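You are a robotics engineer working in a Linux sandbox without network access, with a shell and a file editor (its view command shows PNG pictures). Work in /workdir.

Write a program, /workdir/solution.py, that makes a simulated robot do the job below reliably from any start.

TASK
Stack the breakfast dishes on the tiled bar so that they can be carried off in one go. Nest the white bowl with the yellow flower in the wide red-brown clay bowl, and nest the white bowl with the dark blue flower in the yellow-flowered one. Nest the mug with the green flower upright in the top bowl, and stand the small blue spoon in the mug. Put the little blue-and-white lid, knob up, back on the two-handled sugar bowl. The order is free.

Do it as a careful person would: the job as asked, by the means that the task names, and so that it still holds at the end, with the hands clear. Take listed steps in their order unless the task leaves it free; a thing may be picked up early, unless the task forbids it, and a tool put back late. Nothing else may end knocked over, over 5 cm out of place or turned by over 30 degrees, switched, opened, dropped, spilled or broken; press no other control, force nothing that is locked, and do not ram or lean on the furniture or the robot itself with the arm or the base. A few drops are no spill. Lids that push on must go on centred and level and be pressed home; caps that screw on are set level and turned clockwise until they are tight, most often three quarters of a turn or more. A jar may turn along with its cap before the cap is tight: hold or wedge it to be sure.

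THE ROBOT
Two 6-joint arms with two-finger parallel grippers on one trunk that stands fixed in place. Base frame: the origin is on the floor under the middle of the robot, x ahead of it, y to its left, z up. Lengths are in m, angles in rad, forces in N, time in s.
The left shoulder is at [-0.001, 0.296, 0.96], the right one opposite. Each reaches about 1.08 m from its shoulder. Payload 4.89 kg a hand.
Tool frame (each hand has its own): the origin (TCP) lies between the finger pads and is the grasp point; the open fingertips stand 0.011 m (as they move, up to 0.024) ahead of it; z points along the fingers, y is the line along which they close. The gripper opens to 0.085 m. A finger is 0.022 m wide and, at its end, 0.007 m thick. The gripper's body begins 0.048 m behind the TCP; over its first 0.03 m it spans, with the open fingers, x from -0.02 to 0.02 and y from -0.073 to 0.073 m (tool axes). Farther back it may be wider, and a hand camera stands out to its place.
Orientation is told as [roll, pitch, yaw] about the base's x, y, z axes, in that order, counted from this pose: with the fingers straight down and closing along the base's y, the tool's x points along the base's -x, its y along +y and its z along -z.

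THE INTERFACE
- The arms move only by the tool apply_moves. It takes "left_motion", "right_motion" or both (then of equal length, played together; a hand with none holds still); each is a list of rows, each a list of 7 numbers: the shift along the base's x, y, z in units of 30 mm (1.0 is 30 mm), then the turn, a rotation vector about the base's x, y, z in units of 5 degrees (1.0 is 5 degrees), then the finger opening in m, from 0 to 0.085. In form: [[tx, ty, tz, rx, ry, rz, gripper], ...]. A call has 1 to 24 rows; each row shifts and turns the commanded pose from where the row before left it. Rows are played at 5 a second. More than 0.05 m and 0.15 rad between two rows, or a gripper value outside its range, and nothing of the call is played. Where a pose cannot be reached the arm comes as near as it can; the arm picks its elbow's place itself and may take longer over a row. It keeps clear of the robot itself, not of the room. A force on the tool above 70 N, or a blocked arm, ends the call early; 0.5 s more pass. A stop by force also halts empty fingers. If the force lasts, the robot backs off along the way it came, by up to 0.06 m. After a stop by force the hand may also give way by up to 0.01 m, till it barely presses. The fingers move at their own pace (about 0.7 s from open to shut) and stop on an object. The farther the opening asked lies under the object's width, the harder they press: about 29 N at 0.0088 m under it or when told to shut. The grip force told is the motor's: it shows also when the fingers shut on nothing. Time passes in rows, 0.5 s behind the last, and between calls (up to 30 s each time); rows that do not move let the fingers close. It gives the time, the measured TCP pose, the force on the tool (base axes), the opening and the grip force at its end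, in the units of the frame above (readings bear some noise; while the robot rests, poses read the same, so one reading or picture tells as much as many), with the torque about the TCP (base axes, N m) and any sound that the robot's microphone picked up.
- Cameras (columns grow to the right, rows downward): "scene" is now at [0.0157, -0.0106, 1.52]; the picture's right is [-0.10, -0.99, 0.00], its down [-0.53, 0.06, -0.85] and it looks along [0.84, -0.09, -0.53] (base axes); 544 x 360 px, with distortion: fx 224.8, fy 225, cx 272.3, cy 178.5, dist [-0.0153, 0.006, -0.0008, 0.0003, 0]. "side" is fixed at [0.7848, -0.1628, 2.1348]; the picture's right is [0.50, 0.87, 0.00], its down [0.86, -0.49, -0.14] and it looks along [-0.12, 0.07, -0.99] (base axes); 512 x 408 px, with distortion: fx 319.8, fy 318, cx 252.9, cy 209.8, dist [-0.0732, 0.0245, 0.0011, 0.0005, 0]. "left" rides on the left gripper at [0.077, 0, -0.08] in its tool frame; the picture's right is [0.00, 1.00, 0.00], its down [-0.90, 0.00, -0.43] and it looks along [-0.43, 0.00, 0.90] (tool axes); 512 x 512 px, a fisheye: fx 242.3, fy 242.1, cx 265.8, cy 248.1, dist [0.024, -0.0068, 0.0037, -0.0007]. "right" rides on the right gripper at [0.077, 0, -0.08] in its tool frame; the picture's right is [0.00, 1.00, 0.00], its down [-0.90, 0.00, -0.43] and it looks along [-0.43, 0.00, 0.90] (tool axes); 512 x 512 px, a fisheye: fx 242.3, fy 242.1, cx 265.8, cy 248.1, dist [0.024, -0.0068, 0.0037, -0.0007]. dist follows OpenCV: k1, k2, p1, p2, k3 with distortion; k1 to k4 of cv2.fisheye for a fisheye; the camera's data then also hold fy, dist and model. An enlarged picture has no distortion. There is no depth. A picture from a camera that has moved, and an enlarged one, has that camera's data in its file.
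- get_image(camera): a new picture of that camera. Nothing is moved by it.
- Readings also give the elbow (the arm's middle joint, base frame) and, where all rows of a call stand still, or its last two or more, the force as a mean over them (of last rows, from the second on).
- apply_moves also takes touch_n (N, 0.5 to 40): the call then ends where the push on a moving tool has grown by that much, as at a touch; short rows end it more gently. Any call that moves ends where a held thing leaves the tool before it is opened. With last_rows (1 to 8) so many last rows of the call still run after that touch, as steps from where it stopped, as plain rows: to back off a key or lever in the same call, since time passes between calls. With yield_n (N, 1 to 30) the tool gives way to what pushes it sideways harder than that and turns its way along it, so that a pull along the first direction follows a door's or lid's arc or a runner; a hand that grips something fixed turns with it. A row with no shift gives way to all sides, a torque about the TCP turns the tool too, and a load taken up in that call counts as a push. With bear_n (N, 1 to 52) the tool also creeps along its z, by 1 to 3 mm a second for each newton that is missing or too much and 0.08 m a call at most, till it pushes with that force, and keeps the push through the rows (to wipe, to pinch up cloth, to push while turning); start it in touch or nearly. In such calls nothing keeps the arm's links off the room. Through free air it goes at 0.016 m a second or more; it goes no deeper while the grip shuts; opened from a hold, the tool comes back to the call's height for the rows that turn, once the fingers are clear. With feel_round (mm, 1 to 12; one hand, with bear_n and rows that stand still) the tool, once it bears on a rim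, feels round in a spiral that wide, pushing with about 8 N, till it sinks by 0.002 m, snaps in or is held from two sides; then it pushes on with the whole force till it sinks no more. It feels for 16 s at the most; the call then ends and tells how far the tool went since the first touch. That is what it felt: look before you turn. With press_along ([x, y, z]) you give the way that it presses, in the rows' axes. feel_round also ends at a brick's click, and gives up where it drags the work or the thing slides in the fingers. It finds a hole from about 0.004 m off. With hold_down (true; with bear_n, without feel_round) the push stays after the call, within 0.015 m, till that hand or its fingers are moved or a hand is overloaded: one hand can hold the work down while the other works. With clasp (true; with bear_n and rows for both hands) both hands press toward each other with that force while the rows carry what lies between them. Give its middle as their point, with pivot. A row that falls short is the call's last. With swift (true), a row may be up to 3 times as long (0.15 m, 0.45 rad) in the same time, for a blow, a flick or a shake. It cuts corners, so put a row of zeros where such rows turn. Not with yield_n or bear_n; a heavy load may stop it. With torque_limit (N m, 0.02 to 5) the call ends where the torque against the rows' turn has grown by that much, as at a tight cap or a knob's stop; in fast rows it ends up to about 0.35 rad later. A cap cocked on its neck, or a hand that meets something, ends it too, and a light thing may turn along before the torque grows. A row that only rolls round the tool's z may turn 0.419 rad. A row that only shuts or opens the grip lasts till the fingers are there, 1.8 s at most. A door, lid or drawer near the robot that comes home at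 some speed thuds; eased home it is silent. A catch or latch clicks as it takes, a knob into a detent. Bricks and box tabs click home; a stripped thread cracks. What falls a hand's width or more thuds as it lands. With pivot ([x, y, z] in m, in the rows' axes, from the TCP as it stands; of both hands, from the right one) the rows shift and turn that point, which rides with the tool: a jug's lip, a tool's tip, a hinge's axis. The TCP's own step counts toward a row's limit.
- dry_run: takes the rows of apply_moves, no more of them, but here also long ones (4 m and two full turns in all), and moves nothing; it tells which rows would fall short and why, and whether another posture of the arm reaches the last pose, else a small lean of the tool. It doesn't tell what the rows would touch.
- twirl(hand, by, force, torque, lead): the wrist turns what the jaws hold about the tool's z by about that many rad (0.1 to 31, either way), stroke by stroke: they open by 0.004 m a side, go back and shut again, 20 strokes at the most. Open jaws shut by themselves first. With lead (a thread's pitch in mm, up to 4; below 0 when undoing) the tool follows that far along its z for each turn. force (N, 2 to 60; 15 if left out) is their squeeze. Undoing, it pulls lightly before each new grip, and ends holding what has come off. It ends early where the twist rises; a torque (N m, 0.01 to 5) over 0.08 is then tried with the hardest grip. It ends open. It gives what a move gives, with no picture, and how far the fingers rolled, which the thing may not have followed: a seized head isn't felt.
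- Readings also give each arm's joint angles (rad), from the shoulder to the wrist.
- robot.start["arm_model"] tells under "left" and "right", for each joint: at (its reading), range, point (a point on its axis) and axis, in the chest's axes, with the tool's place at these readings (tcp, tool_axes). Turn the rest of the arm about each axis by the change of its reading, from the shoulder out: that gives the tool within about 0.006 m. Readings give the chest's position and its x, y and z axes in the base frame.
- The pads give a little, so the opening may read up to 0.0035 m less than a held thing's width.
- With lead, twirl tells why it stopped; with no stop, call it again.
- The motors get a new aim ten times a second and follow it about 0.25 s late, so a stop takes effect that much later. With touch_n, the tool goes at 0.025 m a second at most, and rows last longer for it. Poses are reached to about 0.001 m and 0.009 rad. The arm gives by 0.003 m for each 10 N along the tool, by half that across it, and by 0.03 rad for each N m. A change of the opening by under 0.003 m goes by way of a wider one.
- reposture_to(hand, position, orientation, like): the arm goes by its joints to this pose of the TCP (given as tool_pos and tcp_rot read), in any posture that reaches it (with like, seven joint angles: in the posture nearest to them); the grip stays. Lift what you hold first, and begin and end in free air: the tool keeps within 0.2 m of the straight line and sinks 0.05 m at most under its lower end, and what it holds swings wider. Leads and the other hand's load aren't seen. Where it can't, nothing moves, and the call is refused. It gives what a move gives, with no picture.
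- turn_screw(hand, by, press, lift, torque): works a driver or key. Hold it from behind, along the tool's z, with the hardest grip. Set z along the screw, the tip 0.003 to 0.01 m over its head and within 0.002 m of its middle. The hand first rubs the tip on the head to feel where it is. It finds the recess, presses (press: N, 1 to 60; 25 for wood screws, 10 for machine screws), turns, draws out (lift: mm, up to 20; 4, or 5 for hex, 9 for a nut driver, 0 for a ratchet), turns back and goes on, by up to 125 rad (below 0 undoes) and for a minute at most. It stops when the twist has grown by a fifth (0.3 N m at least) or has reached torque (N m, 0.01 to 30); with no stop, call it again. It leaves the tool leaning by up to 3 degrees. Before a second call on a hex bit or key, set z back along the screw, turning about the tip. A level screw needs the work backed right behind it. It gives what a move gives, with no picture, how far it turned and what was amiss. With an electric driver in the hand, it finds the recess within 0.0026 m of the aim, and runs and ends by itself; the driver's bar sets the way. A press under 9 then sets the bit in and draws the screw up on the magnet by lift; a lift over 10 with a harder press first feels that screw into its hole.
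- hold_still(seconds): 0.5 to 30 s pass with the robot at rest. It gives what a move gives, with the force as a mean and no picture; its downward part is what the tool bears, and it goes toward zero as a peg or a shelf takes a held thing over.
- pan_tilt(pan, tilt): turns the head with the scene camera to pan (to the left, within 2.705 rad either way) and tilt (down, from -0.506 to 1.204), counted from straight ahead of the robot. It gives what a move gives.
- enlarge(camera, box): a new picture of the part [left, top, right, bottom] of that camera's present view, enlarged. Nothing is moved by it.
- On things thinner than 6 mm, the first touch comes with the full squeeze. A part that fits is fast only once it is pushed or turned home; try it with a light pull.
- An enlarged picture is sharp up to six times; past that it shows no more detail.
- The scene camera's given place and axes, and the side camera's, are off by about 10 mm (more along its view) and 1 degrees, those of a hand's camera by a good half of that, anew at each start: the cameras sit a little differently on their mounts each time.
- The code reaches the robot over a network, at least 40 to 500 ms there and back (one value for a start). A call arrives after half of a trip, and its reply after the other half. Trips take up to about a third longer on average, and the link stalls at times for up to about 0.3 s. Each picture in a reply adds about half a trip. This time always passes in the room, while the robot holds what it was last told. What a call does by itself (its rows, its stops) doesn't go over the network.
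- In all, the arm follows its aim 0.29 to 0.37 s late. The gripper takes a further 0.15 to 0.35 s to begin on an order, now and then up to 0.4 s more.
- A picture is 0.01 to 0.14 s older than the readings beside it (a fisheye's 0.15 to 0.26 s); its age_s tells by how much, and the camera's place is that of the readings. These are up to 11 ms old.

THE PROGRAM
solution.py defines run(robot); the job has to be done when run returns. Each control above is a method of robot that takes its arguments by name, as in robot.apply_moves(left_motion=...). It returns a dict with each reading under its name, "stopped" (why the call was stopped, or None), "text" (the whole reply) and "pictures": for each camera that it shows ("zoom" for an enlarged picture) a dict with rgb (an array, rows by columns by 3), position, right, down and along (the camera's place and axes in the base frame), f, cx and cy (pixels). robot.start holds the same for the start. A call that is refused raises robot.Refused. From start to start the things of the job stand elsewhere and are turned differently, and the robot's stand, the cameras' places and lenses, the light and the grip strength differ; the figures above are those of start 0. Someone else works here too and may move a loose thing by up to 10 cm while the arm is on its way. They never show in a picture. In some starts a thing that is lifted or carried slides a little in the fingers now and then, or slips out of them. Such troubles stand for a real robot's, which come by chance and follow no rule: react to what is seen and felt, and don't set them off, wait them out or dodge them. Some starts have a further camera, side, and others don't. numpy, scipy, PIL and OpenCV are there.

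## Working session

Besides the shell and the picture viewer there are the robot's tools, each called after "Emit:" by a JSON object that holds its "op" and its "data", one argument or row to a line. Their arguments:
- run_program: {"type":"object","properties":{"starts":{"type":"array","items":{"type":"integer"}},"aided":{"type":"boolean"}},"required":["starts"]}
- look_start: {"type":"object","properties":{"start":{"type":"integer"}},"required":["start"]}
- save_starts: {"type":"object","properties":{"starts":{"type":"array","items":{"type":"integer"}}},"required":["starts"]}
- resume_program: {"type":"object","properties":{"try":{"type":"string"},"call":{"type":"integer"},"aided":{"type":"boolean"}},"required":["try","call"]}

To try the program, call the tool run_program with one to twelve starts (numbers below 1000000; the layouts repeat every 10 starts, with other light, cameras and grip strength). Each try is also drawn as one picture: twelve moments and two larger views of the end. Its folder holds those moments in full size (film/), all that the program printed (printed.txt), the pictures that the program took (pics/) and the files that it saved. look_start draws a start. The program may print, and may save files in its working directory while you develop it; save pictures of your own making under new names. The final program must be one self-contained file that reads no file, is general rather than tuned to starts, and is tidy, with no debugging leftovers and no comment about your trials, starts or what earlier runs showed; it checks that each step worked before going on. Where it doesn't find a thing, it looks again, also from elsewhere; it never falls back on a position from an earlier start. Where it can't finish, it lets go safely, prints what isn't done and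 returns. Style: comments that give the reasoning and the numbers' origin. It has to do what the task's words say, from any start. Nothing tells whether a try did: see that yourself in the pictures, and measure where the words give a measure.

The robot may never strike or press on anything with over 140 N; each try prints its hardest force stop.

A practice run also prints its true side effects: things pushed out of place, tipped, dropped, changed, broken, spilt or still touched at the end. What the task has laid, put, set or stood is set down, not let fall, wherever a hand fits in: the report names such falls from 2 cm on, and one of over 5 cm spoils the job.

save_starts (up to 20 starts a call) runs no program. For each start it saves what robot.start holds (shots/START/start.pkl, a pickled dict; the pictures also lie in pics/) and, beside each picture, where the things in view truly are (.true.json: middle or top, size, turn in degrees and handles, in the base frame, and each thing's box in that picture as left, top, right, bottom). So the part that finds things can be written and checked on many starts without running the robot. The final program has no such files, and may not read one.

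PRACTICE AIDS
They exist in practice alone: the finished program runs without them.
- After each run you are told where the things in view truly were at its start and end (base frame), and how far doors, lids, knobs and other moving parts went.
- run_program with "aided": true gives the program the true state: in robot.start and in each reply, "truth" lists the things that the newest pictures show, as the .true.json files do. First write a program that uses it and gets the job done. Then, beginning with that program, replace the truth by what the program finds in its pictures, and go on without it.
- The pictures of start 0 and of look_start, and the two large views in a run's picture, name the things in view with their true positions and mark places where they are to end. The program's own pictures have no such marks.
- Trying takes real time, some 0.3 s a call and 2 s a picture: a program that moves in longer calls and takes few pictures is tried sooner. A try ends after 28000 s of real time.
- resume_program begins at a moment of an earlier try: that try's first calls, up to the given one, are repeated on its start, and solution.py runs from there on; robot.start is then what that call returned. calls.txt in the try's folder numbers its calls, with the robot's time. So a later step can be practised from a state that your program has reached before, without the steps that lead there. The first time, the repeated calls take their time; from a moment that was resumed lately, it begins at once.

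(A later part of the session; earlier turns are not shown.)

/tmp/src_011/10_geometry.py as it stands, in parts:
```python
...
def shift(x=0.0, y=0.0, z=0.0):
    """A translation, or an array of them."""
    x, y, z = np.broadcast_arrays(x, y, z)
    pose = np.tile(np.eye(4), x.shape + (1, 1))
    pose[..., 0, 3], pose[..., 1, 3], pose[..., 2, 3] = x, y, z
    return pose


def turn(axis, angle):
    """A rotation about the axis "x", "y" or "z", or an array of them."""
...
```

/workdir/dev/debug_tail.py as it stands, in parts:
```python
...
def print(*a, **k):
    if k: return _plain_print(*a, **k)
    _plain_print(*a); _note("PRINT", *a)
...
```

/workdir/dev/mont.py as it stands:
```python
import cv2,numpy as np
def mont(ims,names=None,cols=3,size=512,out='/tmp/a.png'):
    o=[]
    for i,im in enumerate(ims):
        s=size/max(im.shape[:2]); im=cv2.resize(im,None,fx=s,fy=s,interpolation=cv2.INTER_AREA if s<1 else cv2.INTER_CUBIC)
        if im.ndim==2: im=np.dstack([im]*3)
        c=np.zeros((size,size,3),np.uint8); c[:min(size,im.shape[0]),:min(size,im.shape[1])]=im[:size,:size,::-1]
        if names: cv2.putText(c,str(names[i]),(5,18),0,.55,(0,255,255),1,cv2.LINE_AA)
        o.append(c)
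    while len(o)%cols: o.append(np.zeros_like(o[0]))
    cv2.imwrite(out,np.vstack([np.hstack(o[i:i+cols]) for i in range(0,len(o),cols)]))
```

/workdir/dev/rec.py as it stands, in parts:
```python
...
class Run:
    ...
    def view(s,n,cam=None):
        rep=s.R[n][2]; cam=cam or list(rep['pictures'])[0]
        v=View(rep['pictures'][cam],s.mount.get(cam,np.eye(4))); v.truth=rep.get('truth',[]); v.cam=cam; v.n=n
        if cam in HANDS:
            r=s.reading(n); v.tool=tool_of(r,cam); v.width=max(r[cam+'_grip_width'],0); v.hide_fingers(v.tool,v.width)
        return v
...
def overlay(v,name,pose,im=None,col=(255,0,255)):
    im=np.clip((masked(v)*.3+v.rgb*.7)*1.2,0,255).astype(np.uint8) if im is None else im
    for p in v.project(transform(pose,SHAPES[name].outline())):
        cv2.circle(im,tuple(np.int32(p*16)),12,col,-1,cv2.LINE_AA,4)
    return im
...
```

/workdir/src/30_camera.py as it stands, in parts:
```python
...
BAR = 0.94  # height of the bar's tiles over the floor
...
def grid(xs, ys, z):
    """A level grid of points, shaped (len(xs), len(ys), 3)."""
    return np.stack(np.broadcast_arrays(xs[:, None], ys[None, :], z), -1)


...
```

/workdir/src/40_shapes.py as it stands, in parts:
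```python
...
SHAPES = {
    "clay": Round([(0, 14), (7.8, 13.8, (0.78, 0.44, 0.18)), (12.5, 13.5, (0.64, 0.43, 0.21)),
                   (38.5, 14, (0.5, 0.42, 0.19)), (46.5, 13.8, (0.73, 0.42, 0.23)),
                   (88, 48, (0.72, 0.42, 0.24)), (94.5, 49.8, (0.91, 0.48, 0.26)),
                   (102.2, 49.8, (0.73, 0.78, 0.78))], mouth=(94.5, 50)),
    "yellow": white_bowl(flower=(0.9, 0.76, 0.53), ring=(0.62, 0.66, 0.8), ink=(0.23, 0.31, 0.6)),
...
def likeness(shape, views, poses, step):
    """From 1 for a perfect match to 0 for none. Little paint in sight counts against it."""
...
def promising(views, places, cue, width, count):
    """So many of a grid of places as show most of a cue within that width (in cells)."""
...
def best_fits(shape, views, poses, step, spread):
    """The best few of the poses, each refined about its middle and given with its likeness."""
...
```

```bash
cd /workdir; cat src/70_job.py
```

```text
# ---------------------------------------------------------------------------
# The job
# ---------------------------------------------------------------------------

WORDS = {"clay": "clay bowl", "yellow": "yellow-flowered bowl", "blue": "blue-flowered bowl",
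         "mug": "mug", "spoon": "spoon", "lid": "lid", "sugar": "sugar bowl"}
# The likeness from which a close view is believed: midway between what the thing scores
# and what its model scores when laid a few centimetres beside it.
CONVINCING = {"clay": 0.45, "yellow": 0.53, "blue": 0.53, "mug": 0.45, "sugar": 0.56,
              "lid": 0.47, "spoon": 0.65}

PARKED = {"left": leaning((0.3, 0.42, 1.3), 0), "right": leaning((0.3, -0.42, 1.3), 0)}
# Views that cover the bar from well above the dishes. Calibration needs them to differ both
# in turn and in lean. The left hand's first three show the ornaments from different sides.
SURVEY = {
    "left": [leaning((0.4, 0.62, 1.27), 0, 0.5), leaning((0.42, 0.33, 1.28), 0),
             leaning((0.47, 0.18, 1.28), 1.2, 0.7, -1.3), leaning((0.55, 0.1, 1.22), 0, 0, -1.9),
             leaning((0.72, 0.05, 1.22), -0.2, 0.4), leaning((0.6, 0.03, 1.17), 0, -0.3),
             leaning((0.5, 0.1, 1.2), 0, 0, 2.0)],
    "right": [leaning((0.55, -0.2, 1.22), 0, 0, 1.9), leaning((0.76, -0.2, 1.22), 0, 0.35),
              leaning((0.6, -0.15, 1.17), 0, -0.3), leaning((0.6, -0.2, 1.2), -1.0, -0.3),
              leaning((0.5, -0.2, 1.2), 0, 0, -2.0)],
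}
# Other views, lower and evenly spread, for a thing that has not been found.
HUNT = {hand: [leaning((x, y, 1.19), 0, lean)
               for y in ys for x, lean in ((0.45, -0.2), (0.72, 0.15))]
        for hand, ys in (("left", (0.6, 0.35, 0.1)), ("right", (0.0, -0.2, -0.4)))}


class Job:
    def __init__(self, robot):
        self.robot = robot
        self.arms = {hand: Arm(robot, hand) for hand in HANDS}
        self.arm = self.arms["right"]  # the one at work; the other is parked
        self.at = {}                   # where each resting thing was last seen
        self.missing = set(SHAPES)     # things that have to be looked for
        self.lost = set()              # things that no search has turned up
        self.done = set()              # things seen to rest where they belong
        self.handle = 0 * AZIMUTHS     # evidence for the mug's handle, in the mug's frame
        self.ornaments = []
        self.around = None             # the thing that the fingers are round, open or shut
        self.hold = None               # how they are meant to sit on it
        self.grip = None               # its pose in the tool's frame, while it is held
        self.portrait = None           # its looks just before it was taken
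        self.goal = self.arm.pose      # where the hand was last sent
        self.failed_goals = []

    # -- Getting about --------------------------------------------------------

    def stack_of(self, name):
        """The thing, and all that is nested with it."""
        return [thing for thing, pose in self.at.items() if distance(pose, self.at[name]) < 0.04]

    def room(self, hand, handled=None, without=None):
        """The obstacles for one hand, with the other arm parked."""
        other = HANDS[1 - HANDS.index(hand)]
        idle = body_balls(other, joints_for(other, PARKED[other]), 0.085)
        posts = self.ornaments + [MAST] + [Post((x, y), r, z - r, z + r) for x, y, z, r in idle]
        near = self.stack_of(handled) if handled else []
        things = {name: post_round(name, pose) for name, pose in self.at.items() if name != without}
        return Room(hand, posts + [post for name, post in things.items() if name not in near],
                    [post for name, post in things.items() if name in near])

    def try_travel(self, goal, clearance=-np.inf):
        """Go to a pose with whatever the hand holds. Tells whether there was a clear way."""
        arm, held, room = self.arm, self.grip is not None, self.room(self.arm.hand)
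        load = transform(self.grip, SHAPES[self.around].bounds()) if held else None
        opening = max(arm.opening, arm.width)
        if room.judge(goal, opening, load)[1] < clearance:
            return False
        self.goal, path = goal, room.route(arm.pose, goal, opening, load)
        if path is not None:
            arm.follow(path, 0.026 if held else 0.038)
        return path is not None

    def travel(self, goal):
        if not self.try_travel(goal):
            raise Setback(f"the {self.arm.hand} hand has no clear way")

    def park(self):
        if np.linalg.norm(step_between(self.arm.pose, PARKED[self.arm.hand])) > 0.03:
            self.travel(PARKED[self.arm.hand])

    def work_with(self, hand):
        if hand != self.arm.hand:
            self.park()
            self.arm = self.arms[hand]

    # -- Seeing ---------------------------------------------------------------

    def survey(self):
        """Calibrate both hand cameras, and find the ornaments and the dishes."""
        # Nothing is known yet of what stands on the bar, so keep above all that may.
        self.ornaments = [Post((0.7, 0.0), 1.0, BAR, BAR + 0.14)]
        views = {}
        for hand, arm in self.arms.items():
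            self.work_with(hand)
            shots = [(self.robot.start["pictures"][hand], *arm.read(self.robot.start))]
            shots += [arm.shoot() for pose in SURVEY[hand] if self.try_travel(pose)]
            arm.mount = calibrate([arm.develop(shot) for shot in shots])
            views[hand] = [arm.develop(shot) for shot in shots]
        self.robot.pan_tilt(pan=0.3, tilt=0.55)
        head = View(self.robot.get_image(camera="scene")["pictures"]["scene"])
        self.ornaments = find_ornaments(views["left"] + views["right"] + [head])
        for name in SHAPES:
            self.locate(name, views["left"][1:6] + views["right"][1:3])

    def look(self):
        """A view from the hand at work. What it holds is checked and hidden from the view."""
        arm, name = self.arm, self.around
        view = arm.develop(arm.shoot())
        if self.grip is None:
            return view
        if arm.width < self.hold.widths[0]:
            raise Setback(f"the {WORDS[name]} has left the fingers")
        # The pads fix it across the jaws; it may slide along them and swing between them.
        spread = np.array([0.004, 0.0015, 0.004, 0.05, 0.1, 0.03])
        fits = []
        for scale, tries in ((1, 600), (2.5, 4000)):
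            fits.append(refine(self.portrait, [view], arm.pose @ self.grip, scale * spread,
                               arm.pose @ shift(z=0.018), tries, steps=(0.004, 0.002)))
            if fits[-1][1] > 0.72:  # a thing rightly tracked scores 0.8 or more
                break
        pose, like = max(fits, key=lambda fit: fit[1])
        if like < 0.55:
            raise Setback(f"the {WORDS[name]} does not sit in the fingers as it should")
        self.grip = np.linalg.inv(arm.pose) @ pose
        view.hide(transform(pose, SHAPES[name].outline(margin=0.003)))
        return view

    def lies_flat(self, name):
        return self.at[name][2, 3] < BAR + 0.001 and tilt_of(self.at[name]) < 0.01

    def sight(self, name, view, settled=False):
        """Bring a resting thing's pose up to date. Tells whether it showed where it should.

        Height and tilt are left alone if it stands on the bar or is known to have settled.
        """
        shape = SHAPES[name]
        if name == "spoon" and distance(self.at[name], self.at["mug"]) < 0.04:
            pose, like = standing_spoon([view], self.at["mug"])
        else:
            spread = np.array([0.006, 0.006, 0.003, 0.05, 0.05, 0.1]) * shape.free
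            if settled or self.lies_flat(name):
                spread[2:5] = 0
            pose, like = refine(shape, [view], self.at[name], spread, tries=200)
        if like < CONVINCING[name]:
            return False
        self.at[name] = pose
        if name == "mug":
            self.handle = self.handle + handle_evidence(view, pose)
        return True

    def locate(self, name, views, reach=None):
        """Search views for a thing, within reach of its last place or all over the bar."""
        shape, was = SHAPES[name], self.at.get(name)
        area = [(c - reach, c + reach) for c in was[:2, 3]] if reach else (SEARCH_X, SEARCH_Y)
        fits = search(name, views, *area, BAR)
        if name == "mug" and was is not None:
            bowls = [(SHAPES[bowl], self.at[bowl]) for bowl in ("clay", "yellow", "blue")
                     if bowl in self.at]
            # Its painted wall scores 0.6 to 0.75; stripes and edges elsewhere up to 0.4.
            fits += [fit for fit in tumbled_mug(views, *area, bowls) if fit[1] > 0.5]
        if name == "spoon":
            if "mug" in self.done:
                fits.append(standing_spoon(views, self.at["mug"]))
        elif was is not None and not self.lies_flat(name):  # it may be nested, or lie askew
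            fits += search(name, views, *area, was[2, 3])
            fits.append(refine(shape, views, was, [0.015, 0.015, 0.008, 0.15, 0.15, 0], tries=3000))
        pose, like = max(fits, key=lambda fit: fit[1], default=(None, 0))
        if like < 0.9 * CONVINCING[name]:  # from afar, fine rings blur
            return False
        if name in self.done:
            for thing in self.stack_of(name):
                self.at[thing] = shift(*(pose - was)[:2, 3]) @ self.at[thing]
        self.at[name] = pose
        self.missing.discard(name)
        if name == "mug":
            self.handle = sum(handle_evidence(view, pose) for view in views)
        return True

    def look_round(self, name):
        """Look for a thing from several spots over its last place. Tells whether it was found."""
        print(f"Looking round for the {WORDS[name]}.")
        self.missing.add(name)
        middle, views = raised(self.arm.pose, 0.08), []
        if self.grip is None:
            # The fingers point at the bar from 0.22 m, just short of the place so as not to
            # hide it. Only a leaning hand reaches the far side of the bar.
            x, y, _ = self.at[name][:3, 3] - SHOULDER * (1, -1 if self.arm.hand == "left" else 1, 1)
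            lean = np.interp(np.hypot(x, y), (0.55, 0.95), (0, 0.7))
            middle = (leaning((*self.at[name][:2, 3], BAR), np.arctan2(y, x), lean)
                      @ shift(-0.05, 0, -0.22))
        for x, y in ((0, 0), (0, 0.09), (-0.09, 0), (0, -0.09), (0.09, 0)):
            if self.try_travel(shift(x, y) @ middle, clearance=0.02):
                views.append(self.look())
                # Someone may have moved it by 0.1 m; after a fall it may roll twice as far.
                if len(views) > 1 and self.locate(name, views, reach=0.22):
                    return True
        return False

    def check(self, name, view, settled=False):
        """Bring a resting thing's pose up to date, from the view or else by looking round."""
        if not (self.sight(name, view, settled) or self.look_round(name)):
            raise Setback(f"the {WORDS[name]} is not near its last place")

    def confirm(self, name, settled=False):
        """Tells whether a resting thing is still where it was, and keeps the hand there if so."""
        was, here = self.at[name], self.arm.pose
        self.check(name, self.look(), settled)
        stayed = np.linalg.norm(step_between(was, self.at[name]) / ((0.015,) * 3 + (0.3,) * 3)) < 1
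        if stayed and self.arm.pose is not here:
            self.travel(here)
        return stayed

    def hunt(self, name):
        """Look for a thing with empty hands: at its last place, then twice over the whole bar."""
        if name in self.at and self.look_round(name):
            return
        hands = sorted(HANDS, key=lambda hand: hand != self.arm.hand)
        for hand, roll in zip(hands + hands[::-1], (0, 0, 1.5, 1.5)):
            self.work_with(hand)
            views = [self.look() for pose in HUNT[hand]
                     if self.try_travel(pose @ turn("z", roll), clearance=0.02)]
            if views and self.locate(name, views):
                return
        self.lost.add(name)
        raise Setback(f"the {WORDS[name]} is nowhere to be seen")

    def seated(self, name):
        """Whether the thing was last seen resting properly in its target."""
        handling, pose = HANDLING[name], self.at[name]
        target = self.at[handling.target]
        if name == "spoon":
            return distance(pose, target) < 0.04 and tilt_of(pose) > 0.6
        x, y, z = (np.linalg.inv(target @ handling.seat) @ pose)[:3, 3]
        return (np.hypot(x, y) < 2 * handling.slack and abs(z) < handling.slack
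                and tilt_of(pose) < np.radians(8))

    # -- Planning -------------------------------------------------------------

    def dislike(self, tools):
        """A cost for coming near a pose at which something has gone wrong before."""
        scale = [0.2, 0.2, 0.2, 0.5, 0.5, 0.5]
        return sum(1.5 * np.exp(-((step_between(tools, goal) / scale) ** 2).sum(-1))
                   for goal in self.failed_goals)

    def placings(self, name, grip, spins=AZIMUTHS):
        """The tool's poses 25 mm over the rim and in the seat, for each turn round the target.

        The thing is set level, even if its target stands a little askew.
        """
        target, seat = HANDLING[name].target, HANDLING[name].seat
        lowest = transform(seat, SHAPES[name].bounds())[:, 2].min()
        axis = shift(*(self.at[target] @ shift(z=lowest))[:3, 3]) @ shift(z=-lowest)
        seats = axis @ turn("z", spins) @ seat @ np.linalg.inv(grip)
        return raised(seats, SHAPES[target].height + 0.025 - lowest), seats

    def placing_costs(self, hand, name, grip, starts):
        """The cost of each of those turns (last axis), coming from each of the tool's starts."""
        target = HANDLING[name].target
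        hovers, seats = self.placings(name, grip)
        cost = self.room(hand, target, without=name).cost(
            np.stack([hovers, seats, backed_off(seats)], 1), HANDLING[name].holds[0].release)
        rim = self.at[target][2, 3] + SHAPES[target].height
        cost[seats[:, 2, 3] < rim + 0.01] = np.inf  # the fingers would be wedged in the target
        twist = abs(joints_for(hand, starts)[..., 5, None] - joints_for(hand, seats)[:, 5])
        return cost + self.dislike(hovers) + 0.1 * np.nan_to_num(twist)

    def choose_hold(self, name):
        """The hand and the hold that best suit both taking and placing."""
        pose, best, least = self.at[name], None, np.inf
        azimuths = np.zeros(1) if name == "spoon" else AZIMUTHS
        off_handle = np.arccos(np.cos(azimuths - AZIMUTHS[np.argmax(self.handle)]))
        for hand, hold in product(HANDS, HANDLING[name].holds):
            if len(self.stack_of(name)) > 1:  # in a stack, there is little room for a finger
                hold = hold._replace(opening=min(hold.release + 0.006, hold.opening))
            holds = turn("z", azimuths) @ hold.tool
            tools = pose @ holds
            stations = np.stack([tools, backed_off(tools), raised(tools, 0.05)], 1)
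            cost = hold.cost + self.room(hand, name, without=name).cost(stations, hold.opening)
            cost[off_handle < hold.off_handle - 1e-6] = np.inf
            if not np.isfinite(cost).any():
                continue
            # Placing costs 1 to 5. A hold that can't place it is a last resort, to move it on.
            placing = self.placing_costs(hand, name, np.linalg.inv(hold.tool), tools).min(1)
            cost += np.minimum(placing, 10) + self.dislike(backed_off(tools))
            cost += 50 * (tools[:, 2, 3].max() - tools[:, 2, 3])  # the high side, if it is askew
            camera = (tools @ shift(0.077, 0, -0.08))[:, 2, 3]  # from low down it sees little paint
            cost += 60 * np.maximum(post_round(name, pose).top + 0.025 - camera, 0)
            cost += max(pose[1, 3] * (1 if hand == "right" else -1), 0)  # reaching across
            if distance(self.arm.pose, pose) < 0.2 and self.arm.pose[2, 3] < BAR + 0.2:
                turned = np.linalg.norm(step_between(tools, self.arm.pose)[:, 3:], axis=1)
                cost += 0.3 * turned if hand == self.arm.hand else 0.5  # one hand is at it already
            if cost.min() < least:
                best, least = (hand, hold._replace(tool=holds[np.argmin(cost)])), cost.min()
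        if best is None:
            raise Setback(f"no hand can get at the {WORDS[name]}")
        return best

    # -- Taking and placing ---------------------------------------------------

    def approach(self, name):
        """Set the open fingers round the thing. Tells whether it was still as it was seen."""
        hand, self.hold = self.choose_hold(name)
        self.work_with(hand)
        arm, handle = self.arm, AZIMUTHS[np.argmax(self.handle)]
        arm.opening = self.hold.opening
        self.travel(backed_off(self.at[name] @ self.hold.tool))
        if not self.confirm(name):
            return False
        if name == "mug" and np.cos(handle - AZIMUTHS[np.argmax(self.handle)]) < 0.97:
            return False
        # In, ready to stop at a touch, and a last look before the fingers shut.
        planned, self.around = self.at[name], name
        goal = planned @ self.hold.tool
        arm.trim(backed_off(goal, 0.05 if name == "mug" else 0.04))
        if arm.slide(raised(goal, 0.005 if name == "spoon" else 0), 0.005, touch=2.5):
            raise Setback(f"the fingers met something on their way to the {WORDS[name]}")
        view = self.look()
        if not self.sight(name, view) or distance(planned, self.at[name]) > 0.005:
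            self.failed_goals.append(self.goal)
            self.withdraw()
            return False
        shape = SHAPES[name]
        self.portrait = shape if name == "spoon" else Portrait(shape, view, self.at[name])
        return True

    def take(self, name):
        if not any(self.approach(name) for _ in range(4)):
            raise Setback(f"the fingers could not be set round the {WORDS[name]}")
        arm, goal = self.arm, self.at[name] @ self.hold.tool
        if name == "spoon":  # only 3 mm thick: the fingertips have to be right on the bar
            arm.trim(raised(goal, 0.004))
            arm.slide(raised(goal, -0.006), 0.001, touch=2)
        else:
            arm.trim(goal)
        arm.fingers(0)
        if not self.hold.widths[0] < arm.width < self.hold.widths[1]:
            raise Setback(f"the fingers shut to {1000 * arm.width:.0f} mm on the {WORDS[name]}")
        self.grip = taken = np.linalg.inv(arm.pose) @ self.at.pop(name)
        arm.slide(raised(arm.pose, 0.035), 0.008)
        self.look()
        # In a sound grip, what lies between the pads stays there to within a millimetre or so.
        slid = (self.grip @ np.linalg.inv(taken) @ shift(z=0.018))[2, 3] - 0.018
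        if slid > 0.005:
            raise Setback(f"the {WORDS[name]} has slid {1000 * slid:.0f} mm out of the fingers")

    def lower(self, name, spin):
        """Lower the held thing from over its target. Tells whether it touched down in its seat."""
        arm, handling = self.arm, HANDLING[name]
        hover, seat = self.placings(name, self.grip, spin)
        arm.trim(hover)
        if arm.slide(raised(seat, 0.014), 0.005, touch=2):
            return False
        if name != "spoon":  # which is out of sight by now, and has room to spare
            self.sight(handling.target, self.look(), settled=True)
            _, seat = self.placings(name, self.grip, spin)
            if distance(arm.pose, seat) > 0.01:
                return False
            arm.trim(raised(seat, 0.011))
        touched = arm.slide(raised(seat, -0.004 - handling.slack), 0.0015, touch=1.7)
        return touched and arm.pose[2, 3] - seat[2, 3] < handling.slack

    def carry(self, name):
        """Take the held thing to over its target. Gives the turn that it arrives in."""
        arm = self.arm
        cost = self.placing_costs(arm.hand, name, self.grip, arm.pose)
        for spin in AZIMUTHS[np.argsort(cost)[:np.isfinite(cost).sum()]]:
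            hover = self.placings(name, self.grip, spin)[0]
            # With the spoon's tip over it, the mug would be at the very edge of the picture.
            if self.try_travel(backed_off(hover) if name == "spoon" else hover):
                return spin
        self.set_down(MIDDLE)
        raise Setback(f"the {WORDS[name]} needs another hold to reach its place")

    def place(self, name):
        target = HANDLING[name].target
        for _ in range(4):
            spin = self.carry(name)
            if self.confirm(target, settled=True):
                if self.lower(name, spin):
                    return self.let_go(self.arm.pose)
                print(f"The {WORDS[name]} did not touch down in its seat.")
                self.failed_goals.append(self.goal)
                self.arm.slide(self.placings(name, self.grip, spin)[0], 0.008)
        raise Setback(f"the {WORDS[name]} would not go into the {WORDS[target]}")

    def let_go(self, tool):
        """Release the held thing, which is taken to rest where that pose of the tool puts it."""
        self.at[self.around], self.grip = tool @ self.grip, None
        self.arm.loosen(self.hold.release)
        self.withdraw()

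    def withdraw(self):
        """Draw the open fingers out the way they point, slowly at first."""
        tool, self.around = self.arm.pose, None
        self.arm.slide(backed_off(tool, 0.025), 0.005)
        self.arm.slide(backed_off(tool))

    def set_down(self, near):
        """Stand the held thing, by touch, on a free spot of the bar as near as may be to (x, y)."""
        arm, name, room = self.arm, self.around, self.room(self.arm.hand)
        pose, steps = arm.pose @ self.grip, np.linspace(-0.15, 0.15, 7)
        x, y, spin = np.array(list(product(steps, steps, AZIMUTHS))).T
        spots = np.clip(pose[:2, 3] + np.c_[x, y], *INLAND)
        tools = shift(*spots.T, BAR) @ turn("z", spin) @ np.linalg.inv(self.grip)
        balls = np.c_[spots, np.full((len(spots), 2), (BAR, SHAPES[name].reach))]
        gap = gap_between(balls[:, None], room.posts)
        cost = (room.cost(np.stack([tools, backed_off(tools)], 1), self.hold.release)
                + np.where(gap > 0.01, 0.03 / np.maximum(gap, 0.01), np.inf)
                + 20 * np.linalg.norm(spots - near, axis=1)
                + np.linalg.norm(step_between(arm.pose, tools)[:, 3:], axis=1))
        for goal in tools[np.argsort(cost)[:min(np.isfinite(cost).sum(), 20)]]:
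            if self.try_travel(raised(goal, 0.03)):
                break
        else:  # hemmed in: straight down
            goal = raised(arm.pose, BAR - pose[2, 3])
        arm.slide(raised(goal, -0.02), 0.0025, touch=2)
        if arm.pose[2, 3] > goal[2, 3] + 0.012:  # on its side, or on top of something
            goal = arm.pose
            self.missing.add(name)
        self.let_go(goal)

    def recover(self):
        """Empty and free the hand after a setback."""
        name, arm = self.around, self.arm
        if name is None:
            return
        if self.grip is not None:
            pose, handling = arm.pose @ self.grip, HANDLING[name]
            if arm.width > 0.001:
                return self.set_down(pose[:2, 3])
            # It has fallen: onto the bar, or perhaps into its target.
            target = self.at[handling.target]
            caught = distance(pose, target) < SHAPES[handling.target].radius + 0.02
            self.at[name] = target @ handling.seat if caught else shift(*pose[:2, 3], BAR)
            self.grip = None
            self.missing.add(name)
        arm.fingers(self.hold.opening)
        self.withdraw()

    def step(self, name):
        """Put one thing where it belongs, and see that it rests there."""
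        target = HANDLING[name].target
        for thing in (target, name):
            if thing in self.missing:
                self.hunt(thing)
        if not self.seated(name):
            self.take(name)
            self.place(name)
            view = self.look()
            if name == "spoon":  # it is judged against the mug, which it might have upset
                self.check(target, view)
            self.check(name, view)
            if target in self.done and not self.seated(target):
                self.done.remove(target)
        if not self.seated(name):
            raise Setback(f"the {WORDS[name]} does not rest in the {WORDS[target]} as it should")
        self.done.add(name)

    def attempt(self, action, *things):
        """Tells whether the action went through."""
        try:
            self.recover()
            action(*things)
            return True
        except Setback as setback:
            print(f"Setback: {setback}.")
            self.failed_goals.append(self.goal)
            return False

    def work(self):
        if any(self.attempt(self.survey) for _ in range(3)):
            tries = dict.fromkeys(HANDLING, 12)
            while True:
                # A stack is built from the bottom: nothing goes on a dish that has yet to move.
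                due = [name for name, handling in HANDLING.items()
                       if name not in self.done and tries[name]
                       and not self.lost & {name, handling.target}
                       and (handling.target in self.done or handling.target not in HANDLING)]
                if not due:
                    break
                tries[due[0]] -= 1
                self.attempt(self.step, due[0])
        if not any(self.attempt(self.park) for _ in range(4)):
            print(f"The {self.arm.hand} hand could not be parked.")
        for name, handling in HANDLING.items():
            state = "Done" if name in self.done else "NOT done"
            print(f"{state}: {WORDS[name]} to {WORDS[handling.target]}.")


def run(robot):
    Job(robot).work()
```

```bash
cd /workdir; cat build.sh; ls dev; cat dev/rec.py; cat /tmp/ed.py; cat dev/*tail* 2>/dev/null | head -150
```

```text
#!/bin/bash
cd /workdir
cat src/*.py > solution.py
if [ "$1" = dev ]; then shift; cat dev/debug_tail.py >> solution.py; echo "_CHAOS = \"$*\".split()" >> solution.py; fi
python -c "import ast;ast.parse(open('solution.py').read())" && wc -l solution.py
base0.py
calib_sift.py
chk_search.py
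data.py
dbgroute.py
debug_tail.py
disp.py
exp_spoon.py
lay.py
learn.py
learn_mug.py
lib0.py
lying.py
m0.pkl
mkset.py
mont.py
mounts.pkl
ov.py
prof.py
rec.py
show.py
surv.py
t.py
t.tmp.py
t2.py
t2.tmp.py
takes.py
unwrap.py
import sys; sys.path.insert(0,'/workdir/dev')
from data import *
np.set_printoptions(precision=4,suppress=True,linewidth=200)
def stream(f):
    out=[]
    if not os.path.exists(f): return out
    with open(f,'rb') as h:
        while True:
            try: out.append(pickle.load(h))
            except Exception: break
    return out
class Run:
    def __init__(s,name):
        s.dir=glob.glob(f'/workdir/runs/{name}*')[0] if '_' in name else sorted(glob.glob(f'/workdir/runs/*_start{name}'))[-1]
        s.R=stream(s.dir+'/record.pkl'); s.F=stream(s.dir+'/fits.pkl')
        m=[np.array(l.split('[')[2].split(']')[0].split(),float)/1e3 for l in open(s.dir+'/trace.txt') if '] mount' in l]
        s.mount=dict(zip(HANDS,[nudge(x) for x in m]))
    def reading(s,n):
        while 'left_tool_pos' not in s.R[n][2]: n-=1
        return s.R[n][2]
    def view(s,n,cam=None):
        rep=s.R[n][2]; cam=cam or list(rep['pictures'])[0]
        v=View(rep['pictures'][cam],s.mount.get(cam,np.eye(4))); v.truth=rep.get('truth',[]); v.cam=cam; v.n=n
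        if cam in HANDS:
            r=s.reading(n); v.tool=tool_of(r,cam); v.width=max(r[cam+'_grip_width'],0); v.hide_fingers(v.tool,v.width)
        return v
    def fitview(s,f):
        v=s.view(f['pic']); v.clear=np.unpackbits(f['clear']).reshape(v.clear.shape); v.blurred=None; return v
    def pics(s): return [n for n,(c,k,r) in enumerate(s.R) if c=='get_image']
def overlay(v,name,pose,im=None,col=(255,0,255)):
    im=np.clip((masked(v)*.3+v.rgb*.7)*1.2,0,255).astype(np.uint8) if im is None else im
    for p in v.project(transform(pose,SHAPES[name].outline())):
        cv2.circle(im,tuple(np.int32(p*16)),12,col,-1,cv2.LINE_AA,4)
    return im
MID = dict(clay=.025, yellow=.029, blue=.029, mug=.004, sugar=.045, lid=.034, spoon=.002)
NAMES = dict(clay="clay bowl", yellow="talavera bowl", blue="talavera bowl", mug="talavera mug", sugar="sugar bowl", lid="sugar bowl lid", spoon="enamel spoon")
def true_pose(name,near,truth):
    """upright true pose nearest to 'near', and its tilt"""
    p=(near@shift(z=MID[name]))[:3,3]; key='top' if name=='mug' else 'centre'
    T=[t for t in truth if t['name']==NAMES[name] and key in t]
    if not T: return None,None
    t=min(T,key=lambda t:np.linalg.norm(p-t[key]))
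    t2=min([t for t in truth if t['name']==NAMES[name] and 'tilt' in t] or [dict(tilt=0,centre=p)],key=lambda t:np.linalg.norm(p-t['centre']))
    return shift(*t[key])@shift(z=-MID[name])@turn('z',np.radians(t['yaw'])),t2['tilt']
def err(name,pose,truth):
    p=(pose@shift(z=MID[name]))[:3,3]; T,tilt=true_pose(name,pose,truth)
    return f"{np.round((p-(T@shift(z=MID[name]))[:3,3])*1e3,1)} tilt {np.degrees(tilt_of(pose)):.1f}/{tilt}"
def sub(f,a,b):
    s=open(f).read(); assert s.count(a)==1,(f,a,s.count(a)); open(f,'w').write(s.replace(a,b))
def between(f,a,b,new):
    s=open(f).read(); i=s.index(a); j=s.index(b,i+1) if b else len(s); open(f,'w').write(s[:i]+new+s[j:])
H,G,A,C,S,R,B,J=['/workdir/src/'+n+'.py' for n in '00_head 10_geometry 20_arm 30_camera 40_shapes 50_room 60_robot 70_job'.split()]


# ---- development recorder (not part of the program) ----
import pickle as _pickle, time as _time, traceback as _traceback, sys as _sys
np.set_printoptions(suppress=True)
_LOG = open("trace.txt", "w", buffering=1)
_STATE = {"truth": [], "time": 0, "n": 0, "pic": -1}
_RECORD = open("record.pkl", "wb")
def _note(*a):
    print(f"[{_STATE['n']:3d} {_STATE['time']:5.1f}]", *a, file=_LOG)
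_plain_print = print
def print(*a, **k):
    if k: return _plain_print(*a, **k)
    _plain_print(*a); _note("PRINT", *a)
class _Robot:
    def __init__(s, r):
        s._r = r; s.start = r.start; s.Refused = r.Refused; _pickle.dump(("start", {}, r.start), _RECORD)
    def __getattr__(s, n):
        def call(**k):
            if _STATE["n"] > 360: raise SystemError("call limit")
            if n == "apply_moves" and _STATE.pop("drop", None):
                key = [q for q in k if q.endswith("_motion")][0]; rows = k[key]
                cut = int(_STATE["rng"].integers(max(2, len(rows) - 8) if _STATE.pop("late", 0) else 2, max(len(rows) - 2, 3))); _note("CHAOS drop at row", cut, "of", len(rows))
                call(**{key: rows[:cut] + [r[:6] + [_STATE["open"]] for r in (rows + [[0.0] * 7] * 4)[cut:cut + 4]]})
                return dict(call(**{key: [[0.0] * 7] * 3}), stopped="the held thing left the tool (practice drop)")
            rep = getattr(s._r, n)(**k); _STATE["n"] += 1
            _STATE["time"] = rep.get("time", _STATE["time"])
            _pickle.dump((n, k, rep), _RECORD); _RECORD.flush()
            if rep.get("pictures"): _STATE["truth"] = rep.get("truth", []); _STATE["pic"] = _STATE["n"]
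            if n == "apply_moves":
                h = "left" if "left_motion" in k else "right"
                _note(h, len(k[h + "_motion"]), "rows", k.get("touch_n", ""), rep[h + "_tool_pos"], "F", rep.get(h + "_mean force", rep[h + "_force"]), "T", rep[h + "_ft_torque"], "w", rep[h + "_grip_width"], rep[h + "_finger_force"], (rep["stopped"] or "")[:90], rep.get("sound") or rep.get("sounds") or "")
            return rep
        return call
_NAMES = dict(clay="clay bowl", yellow="talavera bowl", blue="talavera bowl", mug="talavera mug", sugar="sugar bowl", lid="sugar bowl lid", spoon="enamel spoon")
_MID = dict(clay=.025, yellow=.029, blue=.029, mug=.004, sugar=.045, lid=.034, spoon=.002)
def _vs_truth(name, pose):
    p = (pose @ shift(z=_MID[name]))[:3, 3]; key = "top" if name == "mug" else "centre"
    T = [t for t in _STATE["truth"] if t["name"] == _NAMES[name] and key in t]
    out = f"at {np.round(pose[:3, 3], 4)} tilt {np.degrees(tilt_of(pose)):.1f}"
    if T:
        t = min(T, key=lambda t: np.linalg.norm(p - t[key])); out += f" ERR {np.round((p - t[key]) * 1e3, 1)} truetilt {t.get('tilt', [u.get('tilt') for u in _STATE['truth'] if u['name'] == t['name']][0])}"
    return out
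_refine = refine
_FITS = open("fits.pkl", "wb")
def refine(shape, views, start, spread, pivot=None, tries=0, **k):
    k.update(pivot=pivot, tries=tries)
    pose, like = _refine(shape, views, start, spread, **k)
    name = [n for n, v in SHAPES.items() if v is getattr(shape, "shape", shape)][0]
    caller = _sys._getframe(1).f_code.co_name
    if caller != "best_fits" or like > .4:
        _note("  fit", caller, name, f"{like:.2f}", _vs_truth(name, pose))
    if caller != "best_fits":
        _pickle.dump(dict(pic=_STATE["pic"], caller=caller, name=name, start=start, spread=spread, k=k, pose=pose, like=like, cam=views[-1].pose, clear=np.packbits(views[-1].clear)), _FITS); _FITS.flush()
    return pose, like
_calibrate = calibrate
def calibrate(views):
    m = _calibrate(views); _note("mount", np.round(step_between(np.eye(4), m) * 1e3, 1), len(views)); return m
_find_ornaments = find_ornaments
def find_ornaments(views):
    a = _find_ornaments(views); _note("ornaments", len(a), len(a[0][0]), np.round(np.min(a[0][0], 0), 2), np.round(a[1][0], 3) if len(a) > 1 else None); return a
_standing = standing_spoon
def standing_spoon(views, mug):
    p, l = _standing(views, mug); _note("  standing", f"{l:.2f}", _vs_truth("spoon", p)); return p, l
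_lower = Job.lower
def _lower2(self, name, spin):
    ok = _lower(self, name, spin); seat = self.placings(name, self.grip, spin)[1]
    _note("LOWER", name, ok, "high", round((self.arm.pose[2, 3] - seat[2, 3]) * 1e3, 1), "spin", round(np.degrees(spin)), "droop", round(np.degrees(np.linalg.norm(step_between(np.linalg.inv(self.grip), _STATE["hold"])[3:])), 1))
    if ok and name == "lid" and _PRESS:
        p = self.arm.pose; self.arm.slide(raised(p, -0.012), 0.001, touch=20); _note("PRESS", round((self.arm.pose[2, 3] - p[2, 3]) * 1e3, 1)); self.arm.slide(p, 0.002)
    return ok
_PRESS = False
Job.lower = _lower2
_choose = Job.choose_hold
def _choose2(self, name):
    h, hold = _choose(self, name); t = self.at[name] @ hold.tool; _STATE["hold"] = hold.tool
    _note("HOLD", name, h, "lean", round(np.degrees(np.arccos(-t[2, 2]))), "rel", round(np.degrees(np.arccos(-hold.tool[2, 2]))), "az", round(np.degrees(np.arctan2(hold.tool[1, 3], hold.tool[0, 3]))), "handle", 10 * np.argmax(self.handle), "joints", np.round(joints_for(h, t), 1)); return h, hold
Job.choose_hold = _choose2
_seated = Job.seated
def _seated2(self, name):
    ok = _seated(self, name); off = np.linalg.inv(self.at[HANDLING[name].target] @ HANDLING[name].seat) @ self.at[name]
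    if distance(self.at[name], self.at[HANDLING[name].target]) < .05: _note("SEATED", name, ok, np.round(off[:3, 3] * 1e3, 1), round(np.degrees(tilt_of(self.at[name])), 1))
    return ok
Job.seated = _seated2
_carry = Job.carry
def _carry2(self, name):
    if name + "+" in _CHAOS:
        _CHAOS.remove(name + "+"); _CHAOS.append(name); _STATE["late"] = 1
    if name in _CHAOS:
        _CHAOS.remove(name); _STATE["drop"] = True; _STATE["open"] = min(self.arm.width + 0.012, 0.085)
    elif "t" + name in _CHAOS:  # believe the target to be where it is not: as if it had been moved
        _CHAOS.remove("t" + name); target = HANDLING[name].target; group = self.stack_of(target)
        others = self.ornaments + [post_round(n, q) for n, q in self.at.items() if n not in group]
        for _ in range(100):
            a = _STATE["rng"].uniform(0, 7); d = shift(*(_STATE["rng"].uniform(.05, .1) * np.array([np.cos(a), np.sin(a)])))
            p = transform(d @ self.at[group[0]], SHAPES[group[0]].bounds())
            if gap_between(np.c_[p, 0 * p[:, 0]], others) > .02 and (d @ self.at[target])[0, 3] > .45:
                for n in group: self.at[n] = d @ self.at[n]
                _note("CHAOS target", target, np.round(d[:2, 3], 3)); break
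    return _carry(self, name)
Job.carry = _carry2
_set_down = Job.set_down
def _set_down2(self, near):
    name = self.around; _note("SETDOWN", name); _set_down(self, near); _note("  set at", np.round(self.at[name][:3, 3], 3))
Job.set_down = _set_down2
_run = run
def run(robot):
    _STATE["rng"] = np.random.default_rng(int(robot.start["pictures"]["scene"]["rgb"].sum()))
    t = _time.process_time()
    try:
        _run(_Robot(robot))
    finally:
        import resource; _note("cpu", round(_time.process_time() - t), "MB", resource.getrusage(0).ru_maxrss // 1024)
```

```bash
cd /workdir; cat dev/data.py | head -30; grep -n "CHAOS\|PRINT\|SEATED" runs/016_start76*/trace.txt | head -30; sed -n '/CHAOS drop/,+0p' runs/016_start81*/trace.txt; grep -n "PRINT\|SEATED\|fit sight mug" runs/016_start81*/trace.txt | tail -20
```

```text
import sys,glob,pickle,time,os; sys.path.insert(0,'/workdir/dev')
from mont import mont
for f in sorted(glob.glob('/workdir/src/*.py')): exec(compile(open(f).read(),f,'exec'))
def tool_of(rep,h):
    T=shift(*rep[h+'_tool_pos']); T[:3,:3]=Rotation.from_euler('xyz',rep[h+'_tcp_rot']).as_matrix(); return T@FINGERS_DOWN
def truth_of(L):
    T={}
    for n,r,_ in L:
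        for t in r.get('truth',[]):
            nm=t['name']
            if 'top' in t and 'mug' in nm: T['mug']=shift(*t['top'][:2],BAR)@turn('z',np.radians(t.get('yaw',0)))
            if 'centre' not in t: continue
            k={'clay bowl':'clay','enamel spoon':'spoon','sugar bowl':'sugar','sugar bowl lid':'lid'}.get(nm)
            if nm=='talavera bowl': k='yellow' if t['centre'][0]<.72 else 'blue'
            if k: T[k]=shift(*t['centre'][:2],BAR)@turn('z',np.radians(t['yaw']))
    return T
def survey(s,mounts=None):
    L=pickle.load(open(f'/workdir/runs/006_start{s}/log.pkl','rb')); V={}
    for n,r,rep in L:
        for c,p in r['pictures'].items():
            if c=='side' or (n=='start' and c=='scene'): continue
            v=View(p,mounts[c] if mounts and c in mounts else np.eye(4)); v.cam=c
            if c in HANDS: v.hide_fingers(tool_of(rep,c),rep[c+'_grip_width'])
            V[c[0]+'S' if n=='start' else n]=v
    return V,truth_of(L)
def masked(v): return (v.rgb*(.5+.5*v.clear[...,None])+np.array([0,60,60])*(1-v.clear[...,None])).astype(np.uint8)
MOUNTS=pickle.load(open('/workdir/dev/mounts.pkl','rb'))
ONBAR=[.01,.01,0,0,0,0]
def crop(v,name,pose,size=225):
    c=v.project(pose[None,:3,3]+[0,0,.03])[0]; k=int(max(30,v.focal[0]*.11/np.linalg.norm(pose[:3,3]-v.pose[:3,3])))
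39:[ 38 140.0] CHAOS drop at row 9 of 14
42:[ 40 147.3] PRINT Setback: the held thing left the tool (practice drop).
46:[ 43 154.5] PRINT Looking round for the yellow-flowered bowl.
52:[ 47 160.6] SEATED yellow True [ 13.4 -11.4   0.3] 0.5
53:[ 47 160.6] SEATED yellow True [ 13.4 -11.4   0.3] 0.5
64:[ 56 187.6] CHAOS drop at row 10 of 16
67:[ 58 195.0] PRINT Setback: the held thing left the tool (practice drop).
71:[ 61 202.2] PRINT Looking round for the blue-flowered bowl.
75:[ 65 209.0] SEATED blue False [-18.7  13.  -14.8] 0.5
83:[ 71 238.9] PRINT Setback: the fingers met something on their way to the blue-flowered bowl.
87:[ 74 245.5] SEATED blue False [-21.3  12.7 -14.6] 0.1
93:[ 78 256.1] PRINT Setback: the fingers met something on their way to the blue-flowered bowl.
97:[ 81 262.7] SEATED blue False [-21.1  12.5 -14.8] 0.3
110:[ 91 284.5] PRINT Looking round for the yellow-flowered bowl.
125:[ 97 307.5] PRINT Looking round for the yellow-flowered bowl.
140:[107 377.5] PRINT Setback: the yellow-flowered bowl is not near its last place.
148:[112 421.2] PRINT Looking round for the yellow-flowered bowl.
154:[116 428.4] SEATED blue False [ -0.    1.1 -15. ] 0.0
169:[128 466.1] PRINT Looking round for the yellow-flowered bowl.
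180:[138 502.2] PRINT Setback: the yellow-flowered bowl is not near its last place.
188:[143 526.3] PRINT Looking round for the yellow-flowered bowl.
192:[147 533.7] SEATED blue False [ -0.5   1.5 -15. ] 0.0
207:[159 560.7] PRINT Looking round for the yellow-flowered bowl.
218:[169 597.8] PRINT Setback: the yellow-flowered bowl is not near its last place.
228:[176 633.7] PRINT Looking round for the yellow-flowered bowl.
232:[180 641.4] SEATED blue False [ -2.2   1.3 -15. ] 0.4
247:[192 669.3] PRINT Looking round for the yellow-flowered bowl.
256:[200 694.8] PRINT Setback: the yellow-flowered bowl is not near its last place.
265:[207 730.8] PRINT Setback: stopped in row 4 (right hand): the held thing left the tool; the commanded pose is now the measured one.
266:[207 730.8] PRINT Looking round for the yellow-flowered bowl.
[ 38 137.5] CHAOS drop at row 12 of 16
[ 56 188.3] CHAOS drop at row 10 of 20
[142 385.1] CHAOS drop at row 17 of 21
52:[ 47 159.0] SEATED yellow True [  1.9 -11.3  -0.4] 0.2
53:[ 47 159.0] SEATED yellow True [  1.9 -11.3  -0.4] 0.2
67:[ 58 195.7] PRINT Setback: the held thing left the tool (practice drop).
71:[ 61 203.0] PRINT Looking round for the blue-flowered bowl.
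100:[ 86 257.4] SEATED yellow True [  2.3 -11.6  -0.4] 0.2
101:[ 86 257.4] SEATED blue True [ 0.6 -1.5  0.6] 0.7
130:[110 312.2] SEATED lid True [-1.6 -1.6 -0.4] 1.8
133:[112 317.8]   fit sight mug 0.61 at [0.6435 0.1908 0.94  ] tilt 0.0 ERR [0.5 0.8 0. ] truetilt 0
137:[116 326.2]   fit sight mug 0.57 at [0.644  0.1903 0.94  ] tilt 0.0 ERR [1.  0.3 0. ] truetilt 0
154:[130 358.4]   fit sight mug 0.66 at [ 0.5479 -0.0427  0.9879] tilt 1.7 ERR [ 1.9 -1.6  1.9] truetilt 1
155:[130 358.4] SEATED blue True [ 2.2 -0.1  0.6] 0.7
156:[130 358.4] SEATED mug True [ 0.1 -2.   2.7] 1.7
173:[144 393.6] PRINT Setback: the held thing left the tool (practice drop).
177:[147 400.8] PRINT Looking round for the spoon.
215:[201 543.0] PRINT Setback: the spoon is nowhere to be seen.
217:[202 553.4] PRINT Done: yellow-flowered bowl to clay bowl.
218:[202 553.4] PRINT Done: blue-flowered bowl to yellow-flowered bowl.
219:[202 553.4] PRINT Done: lid to sugar bowl.
220:[202 553.4] PRINT Done: mug to blue-flowered bowl.
221:[202 553.4] PRINT NOT done: spoon to mug.
```

```bash
cd /workdir; cat > /tmp/sp.py <<'EOF'
import sys; sys.path.insert(0,'/workdir/dev')
from rec import *
r=Run('016_start81'); V=[r.view(n) for n in (149,151,153,155,157)]
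print([t for t in V[0].truth if 'spoon' in t['name']])
def tumbled_spoon(views,xs,ys,count=150):
    places=np.stack([grid(np.arange(*xs,0.006),np.arange(*ys,0.006),BAR+z) for z in np.arange(0.012,0.13,0.008)],2)
    places=promising(views,places,spoon_blue,0.3,count)
    frames=np.concatenate(shift(*places.T)[:,None]@turn('z',np.radians(np.arange(0,360,10))))
    poses=np.concatenate(frames[:,None]@turn('y',np.radians(np.arange(-30,61,15))))
    return places,best_fits(SHAPES['spoon'],views,poses,0.006,[0.01,0.01,0.01,0.2,0.2,0.2])
ims=[]
for k in (2,3,4,5):
    t=time.time()
    P,f=tumbled_spoon(V[:k],(.33,.77),(-.26,.18))
    print(k,round(time.time()-t,1),np.sort(np.linalg.norm(P-(0.511,0.022,1.027),axis=1))[:3],P.mean(0),P.std(0))
    for p,l in f: print('  ',round(l,2),p[:3,3],p[:3,0],p[:3,1])
p=max(f,key=lambda f:f[1])[0]
print([likeness(SHAPES['spoon'],[v],p[None],.002) for v in V])
ims=[overlay(v,'spoon',p) for v in V]
cv2.imwrite('/tmp/a.png',np.hstack(ims[:3])[...,::-1])
EOF
OMP_NUM_THREADS=1 python /tmp/sp.py
```

```text
[{'name': 'enamel spoon', 'centre': [0.511, 0.022, 1.027], 'size': [0.141, 0.028, 0.004], 'yaw': -92.0, 'tilt': 122, 'foot_top_z': [0.978, 1.076]}]
2 9.0 [0.0051 0.0058 0.0068] [0.5202 0.0209 1.0046] [0.0111 0.0396 0.0335]
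   0.51 [0.5133 0.0003 1.0012] [ 0.1662 -0.5443 -0.8222] [ 0.8858  0.4489 -0.1181]
   0.36 [0.5151 0.0285 1.0105] [ 0.3024  0.1206 -0.9455] [-0.1904  0.9796  0.0641]
   0.52 [0.5187 0.0202 0.9902] [ 0.3216  0.2041 -0.9246] [-0.2319  0.9637  0.1321]
   0.64 [ 0.513  -0.1068  1.0264] [ 0.5002 -0.5404 -0.6765] [0.803  0.5819 0.1288]
   0.49 [0.5156 0.0477 1.034 ] [ 0.1614 -0.5512 -0.8186] [ 0.8479  0.5019 -0.1708]
3 12.9 [0.0051 0.0058 0.0068] [0.522  0.0152 1.0112] [0.0229 0.0449 0.0313]
   0.69 [0.5135 0.0302 1.0171] [ 0.3081  0.1328 -0.942 ] [-0.1821  0.9801  0.0786]
   0.43 [0.5187 0.0303 0.9963] [ 0.3232  0.3369 -0.8843] [-0.3547  0.9095  0.2169]
   0.54 [0.5059 0.0355 1.0473] [ 0.3192  0.181  -0.9302] [-0.1513  0.9787  0.1386]
   0.68 [0.5111 0.0241 1.0261] [-0.0192 -0.8297 -0.5579] [ 0.8464  0.2835 -0.4508]
   0.4 [0.5233 0.0229 0.9734] [ 0.2605  0.0584 -0.9637] [-0.416   0.9076 -0.0574]
4 17.8 [0.0032 0.0051 0.0058] [ 0.529  -0.0021  1.0196] [0.0373 0.0588 0.0251]
   0.59 [0.5112 0.0277 1.0294] [0.1069 0.8383 0.5346] [-0.8973 -0.1502  0.415 ]
   0.48 [0.5101 0.0461 1.0495] [ 0.1165 -0.6015 -0.7903] [ 0.7133  0.6044 -0.3549]
   0.59 [0.5111 0.0273 1.0288] [0.0972 0.8287 0.5513] [-0.9211 -0.1349  0.3652]
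   0.3 [0.5293 0.0312 0.9684] [ 0.2899  0.312  -0.9048] [-0.8367  0.5415 -0.0813]
   0.37 [ 0.5063 -0.0076  1.0084] [0.2381 0.8767 0.4179] [-0.8382 -0.0319  0.5444]
5 20.7 [0.0032 0.0051 0.0058] [ 0.532  -0.008   1.0226] [0.0392 0.0592 0.0223]
   0.59 [0.5112 0.0277 1.0294] [0.1069 0.8383 0.5346] [-0.8973 -0.1502  0.415 ]
   0.48 [0.5101 0.0461 1.0495] [ 0.1165 -0.6015 -0.7903] [ 0.7133  0.6044 -0.3549]
   0.59 [0.5111 0.0273 1.0288] [0.0972 0.8287 0.5513] [-0.9211 -0.1349  0.3652]
   0.66 [0.511  0.0241 1.0262] [-0.0205 -0.8306 -0.5564] [ 0.8469  0.2813 -0.4512]
   0.37 [ 0.5063 -0.0076  1.0084] [0.2381 0.8767 0.4179] [-0.8382 -0.0319  0.5444]
[array([0.6879]), array([0.6633]), array([0.6072]), array([0.5611]), array([0.])]
```

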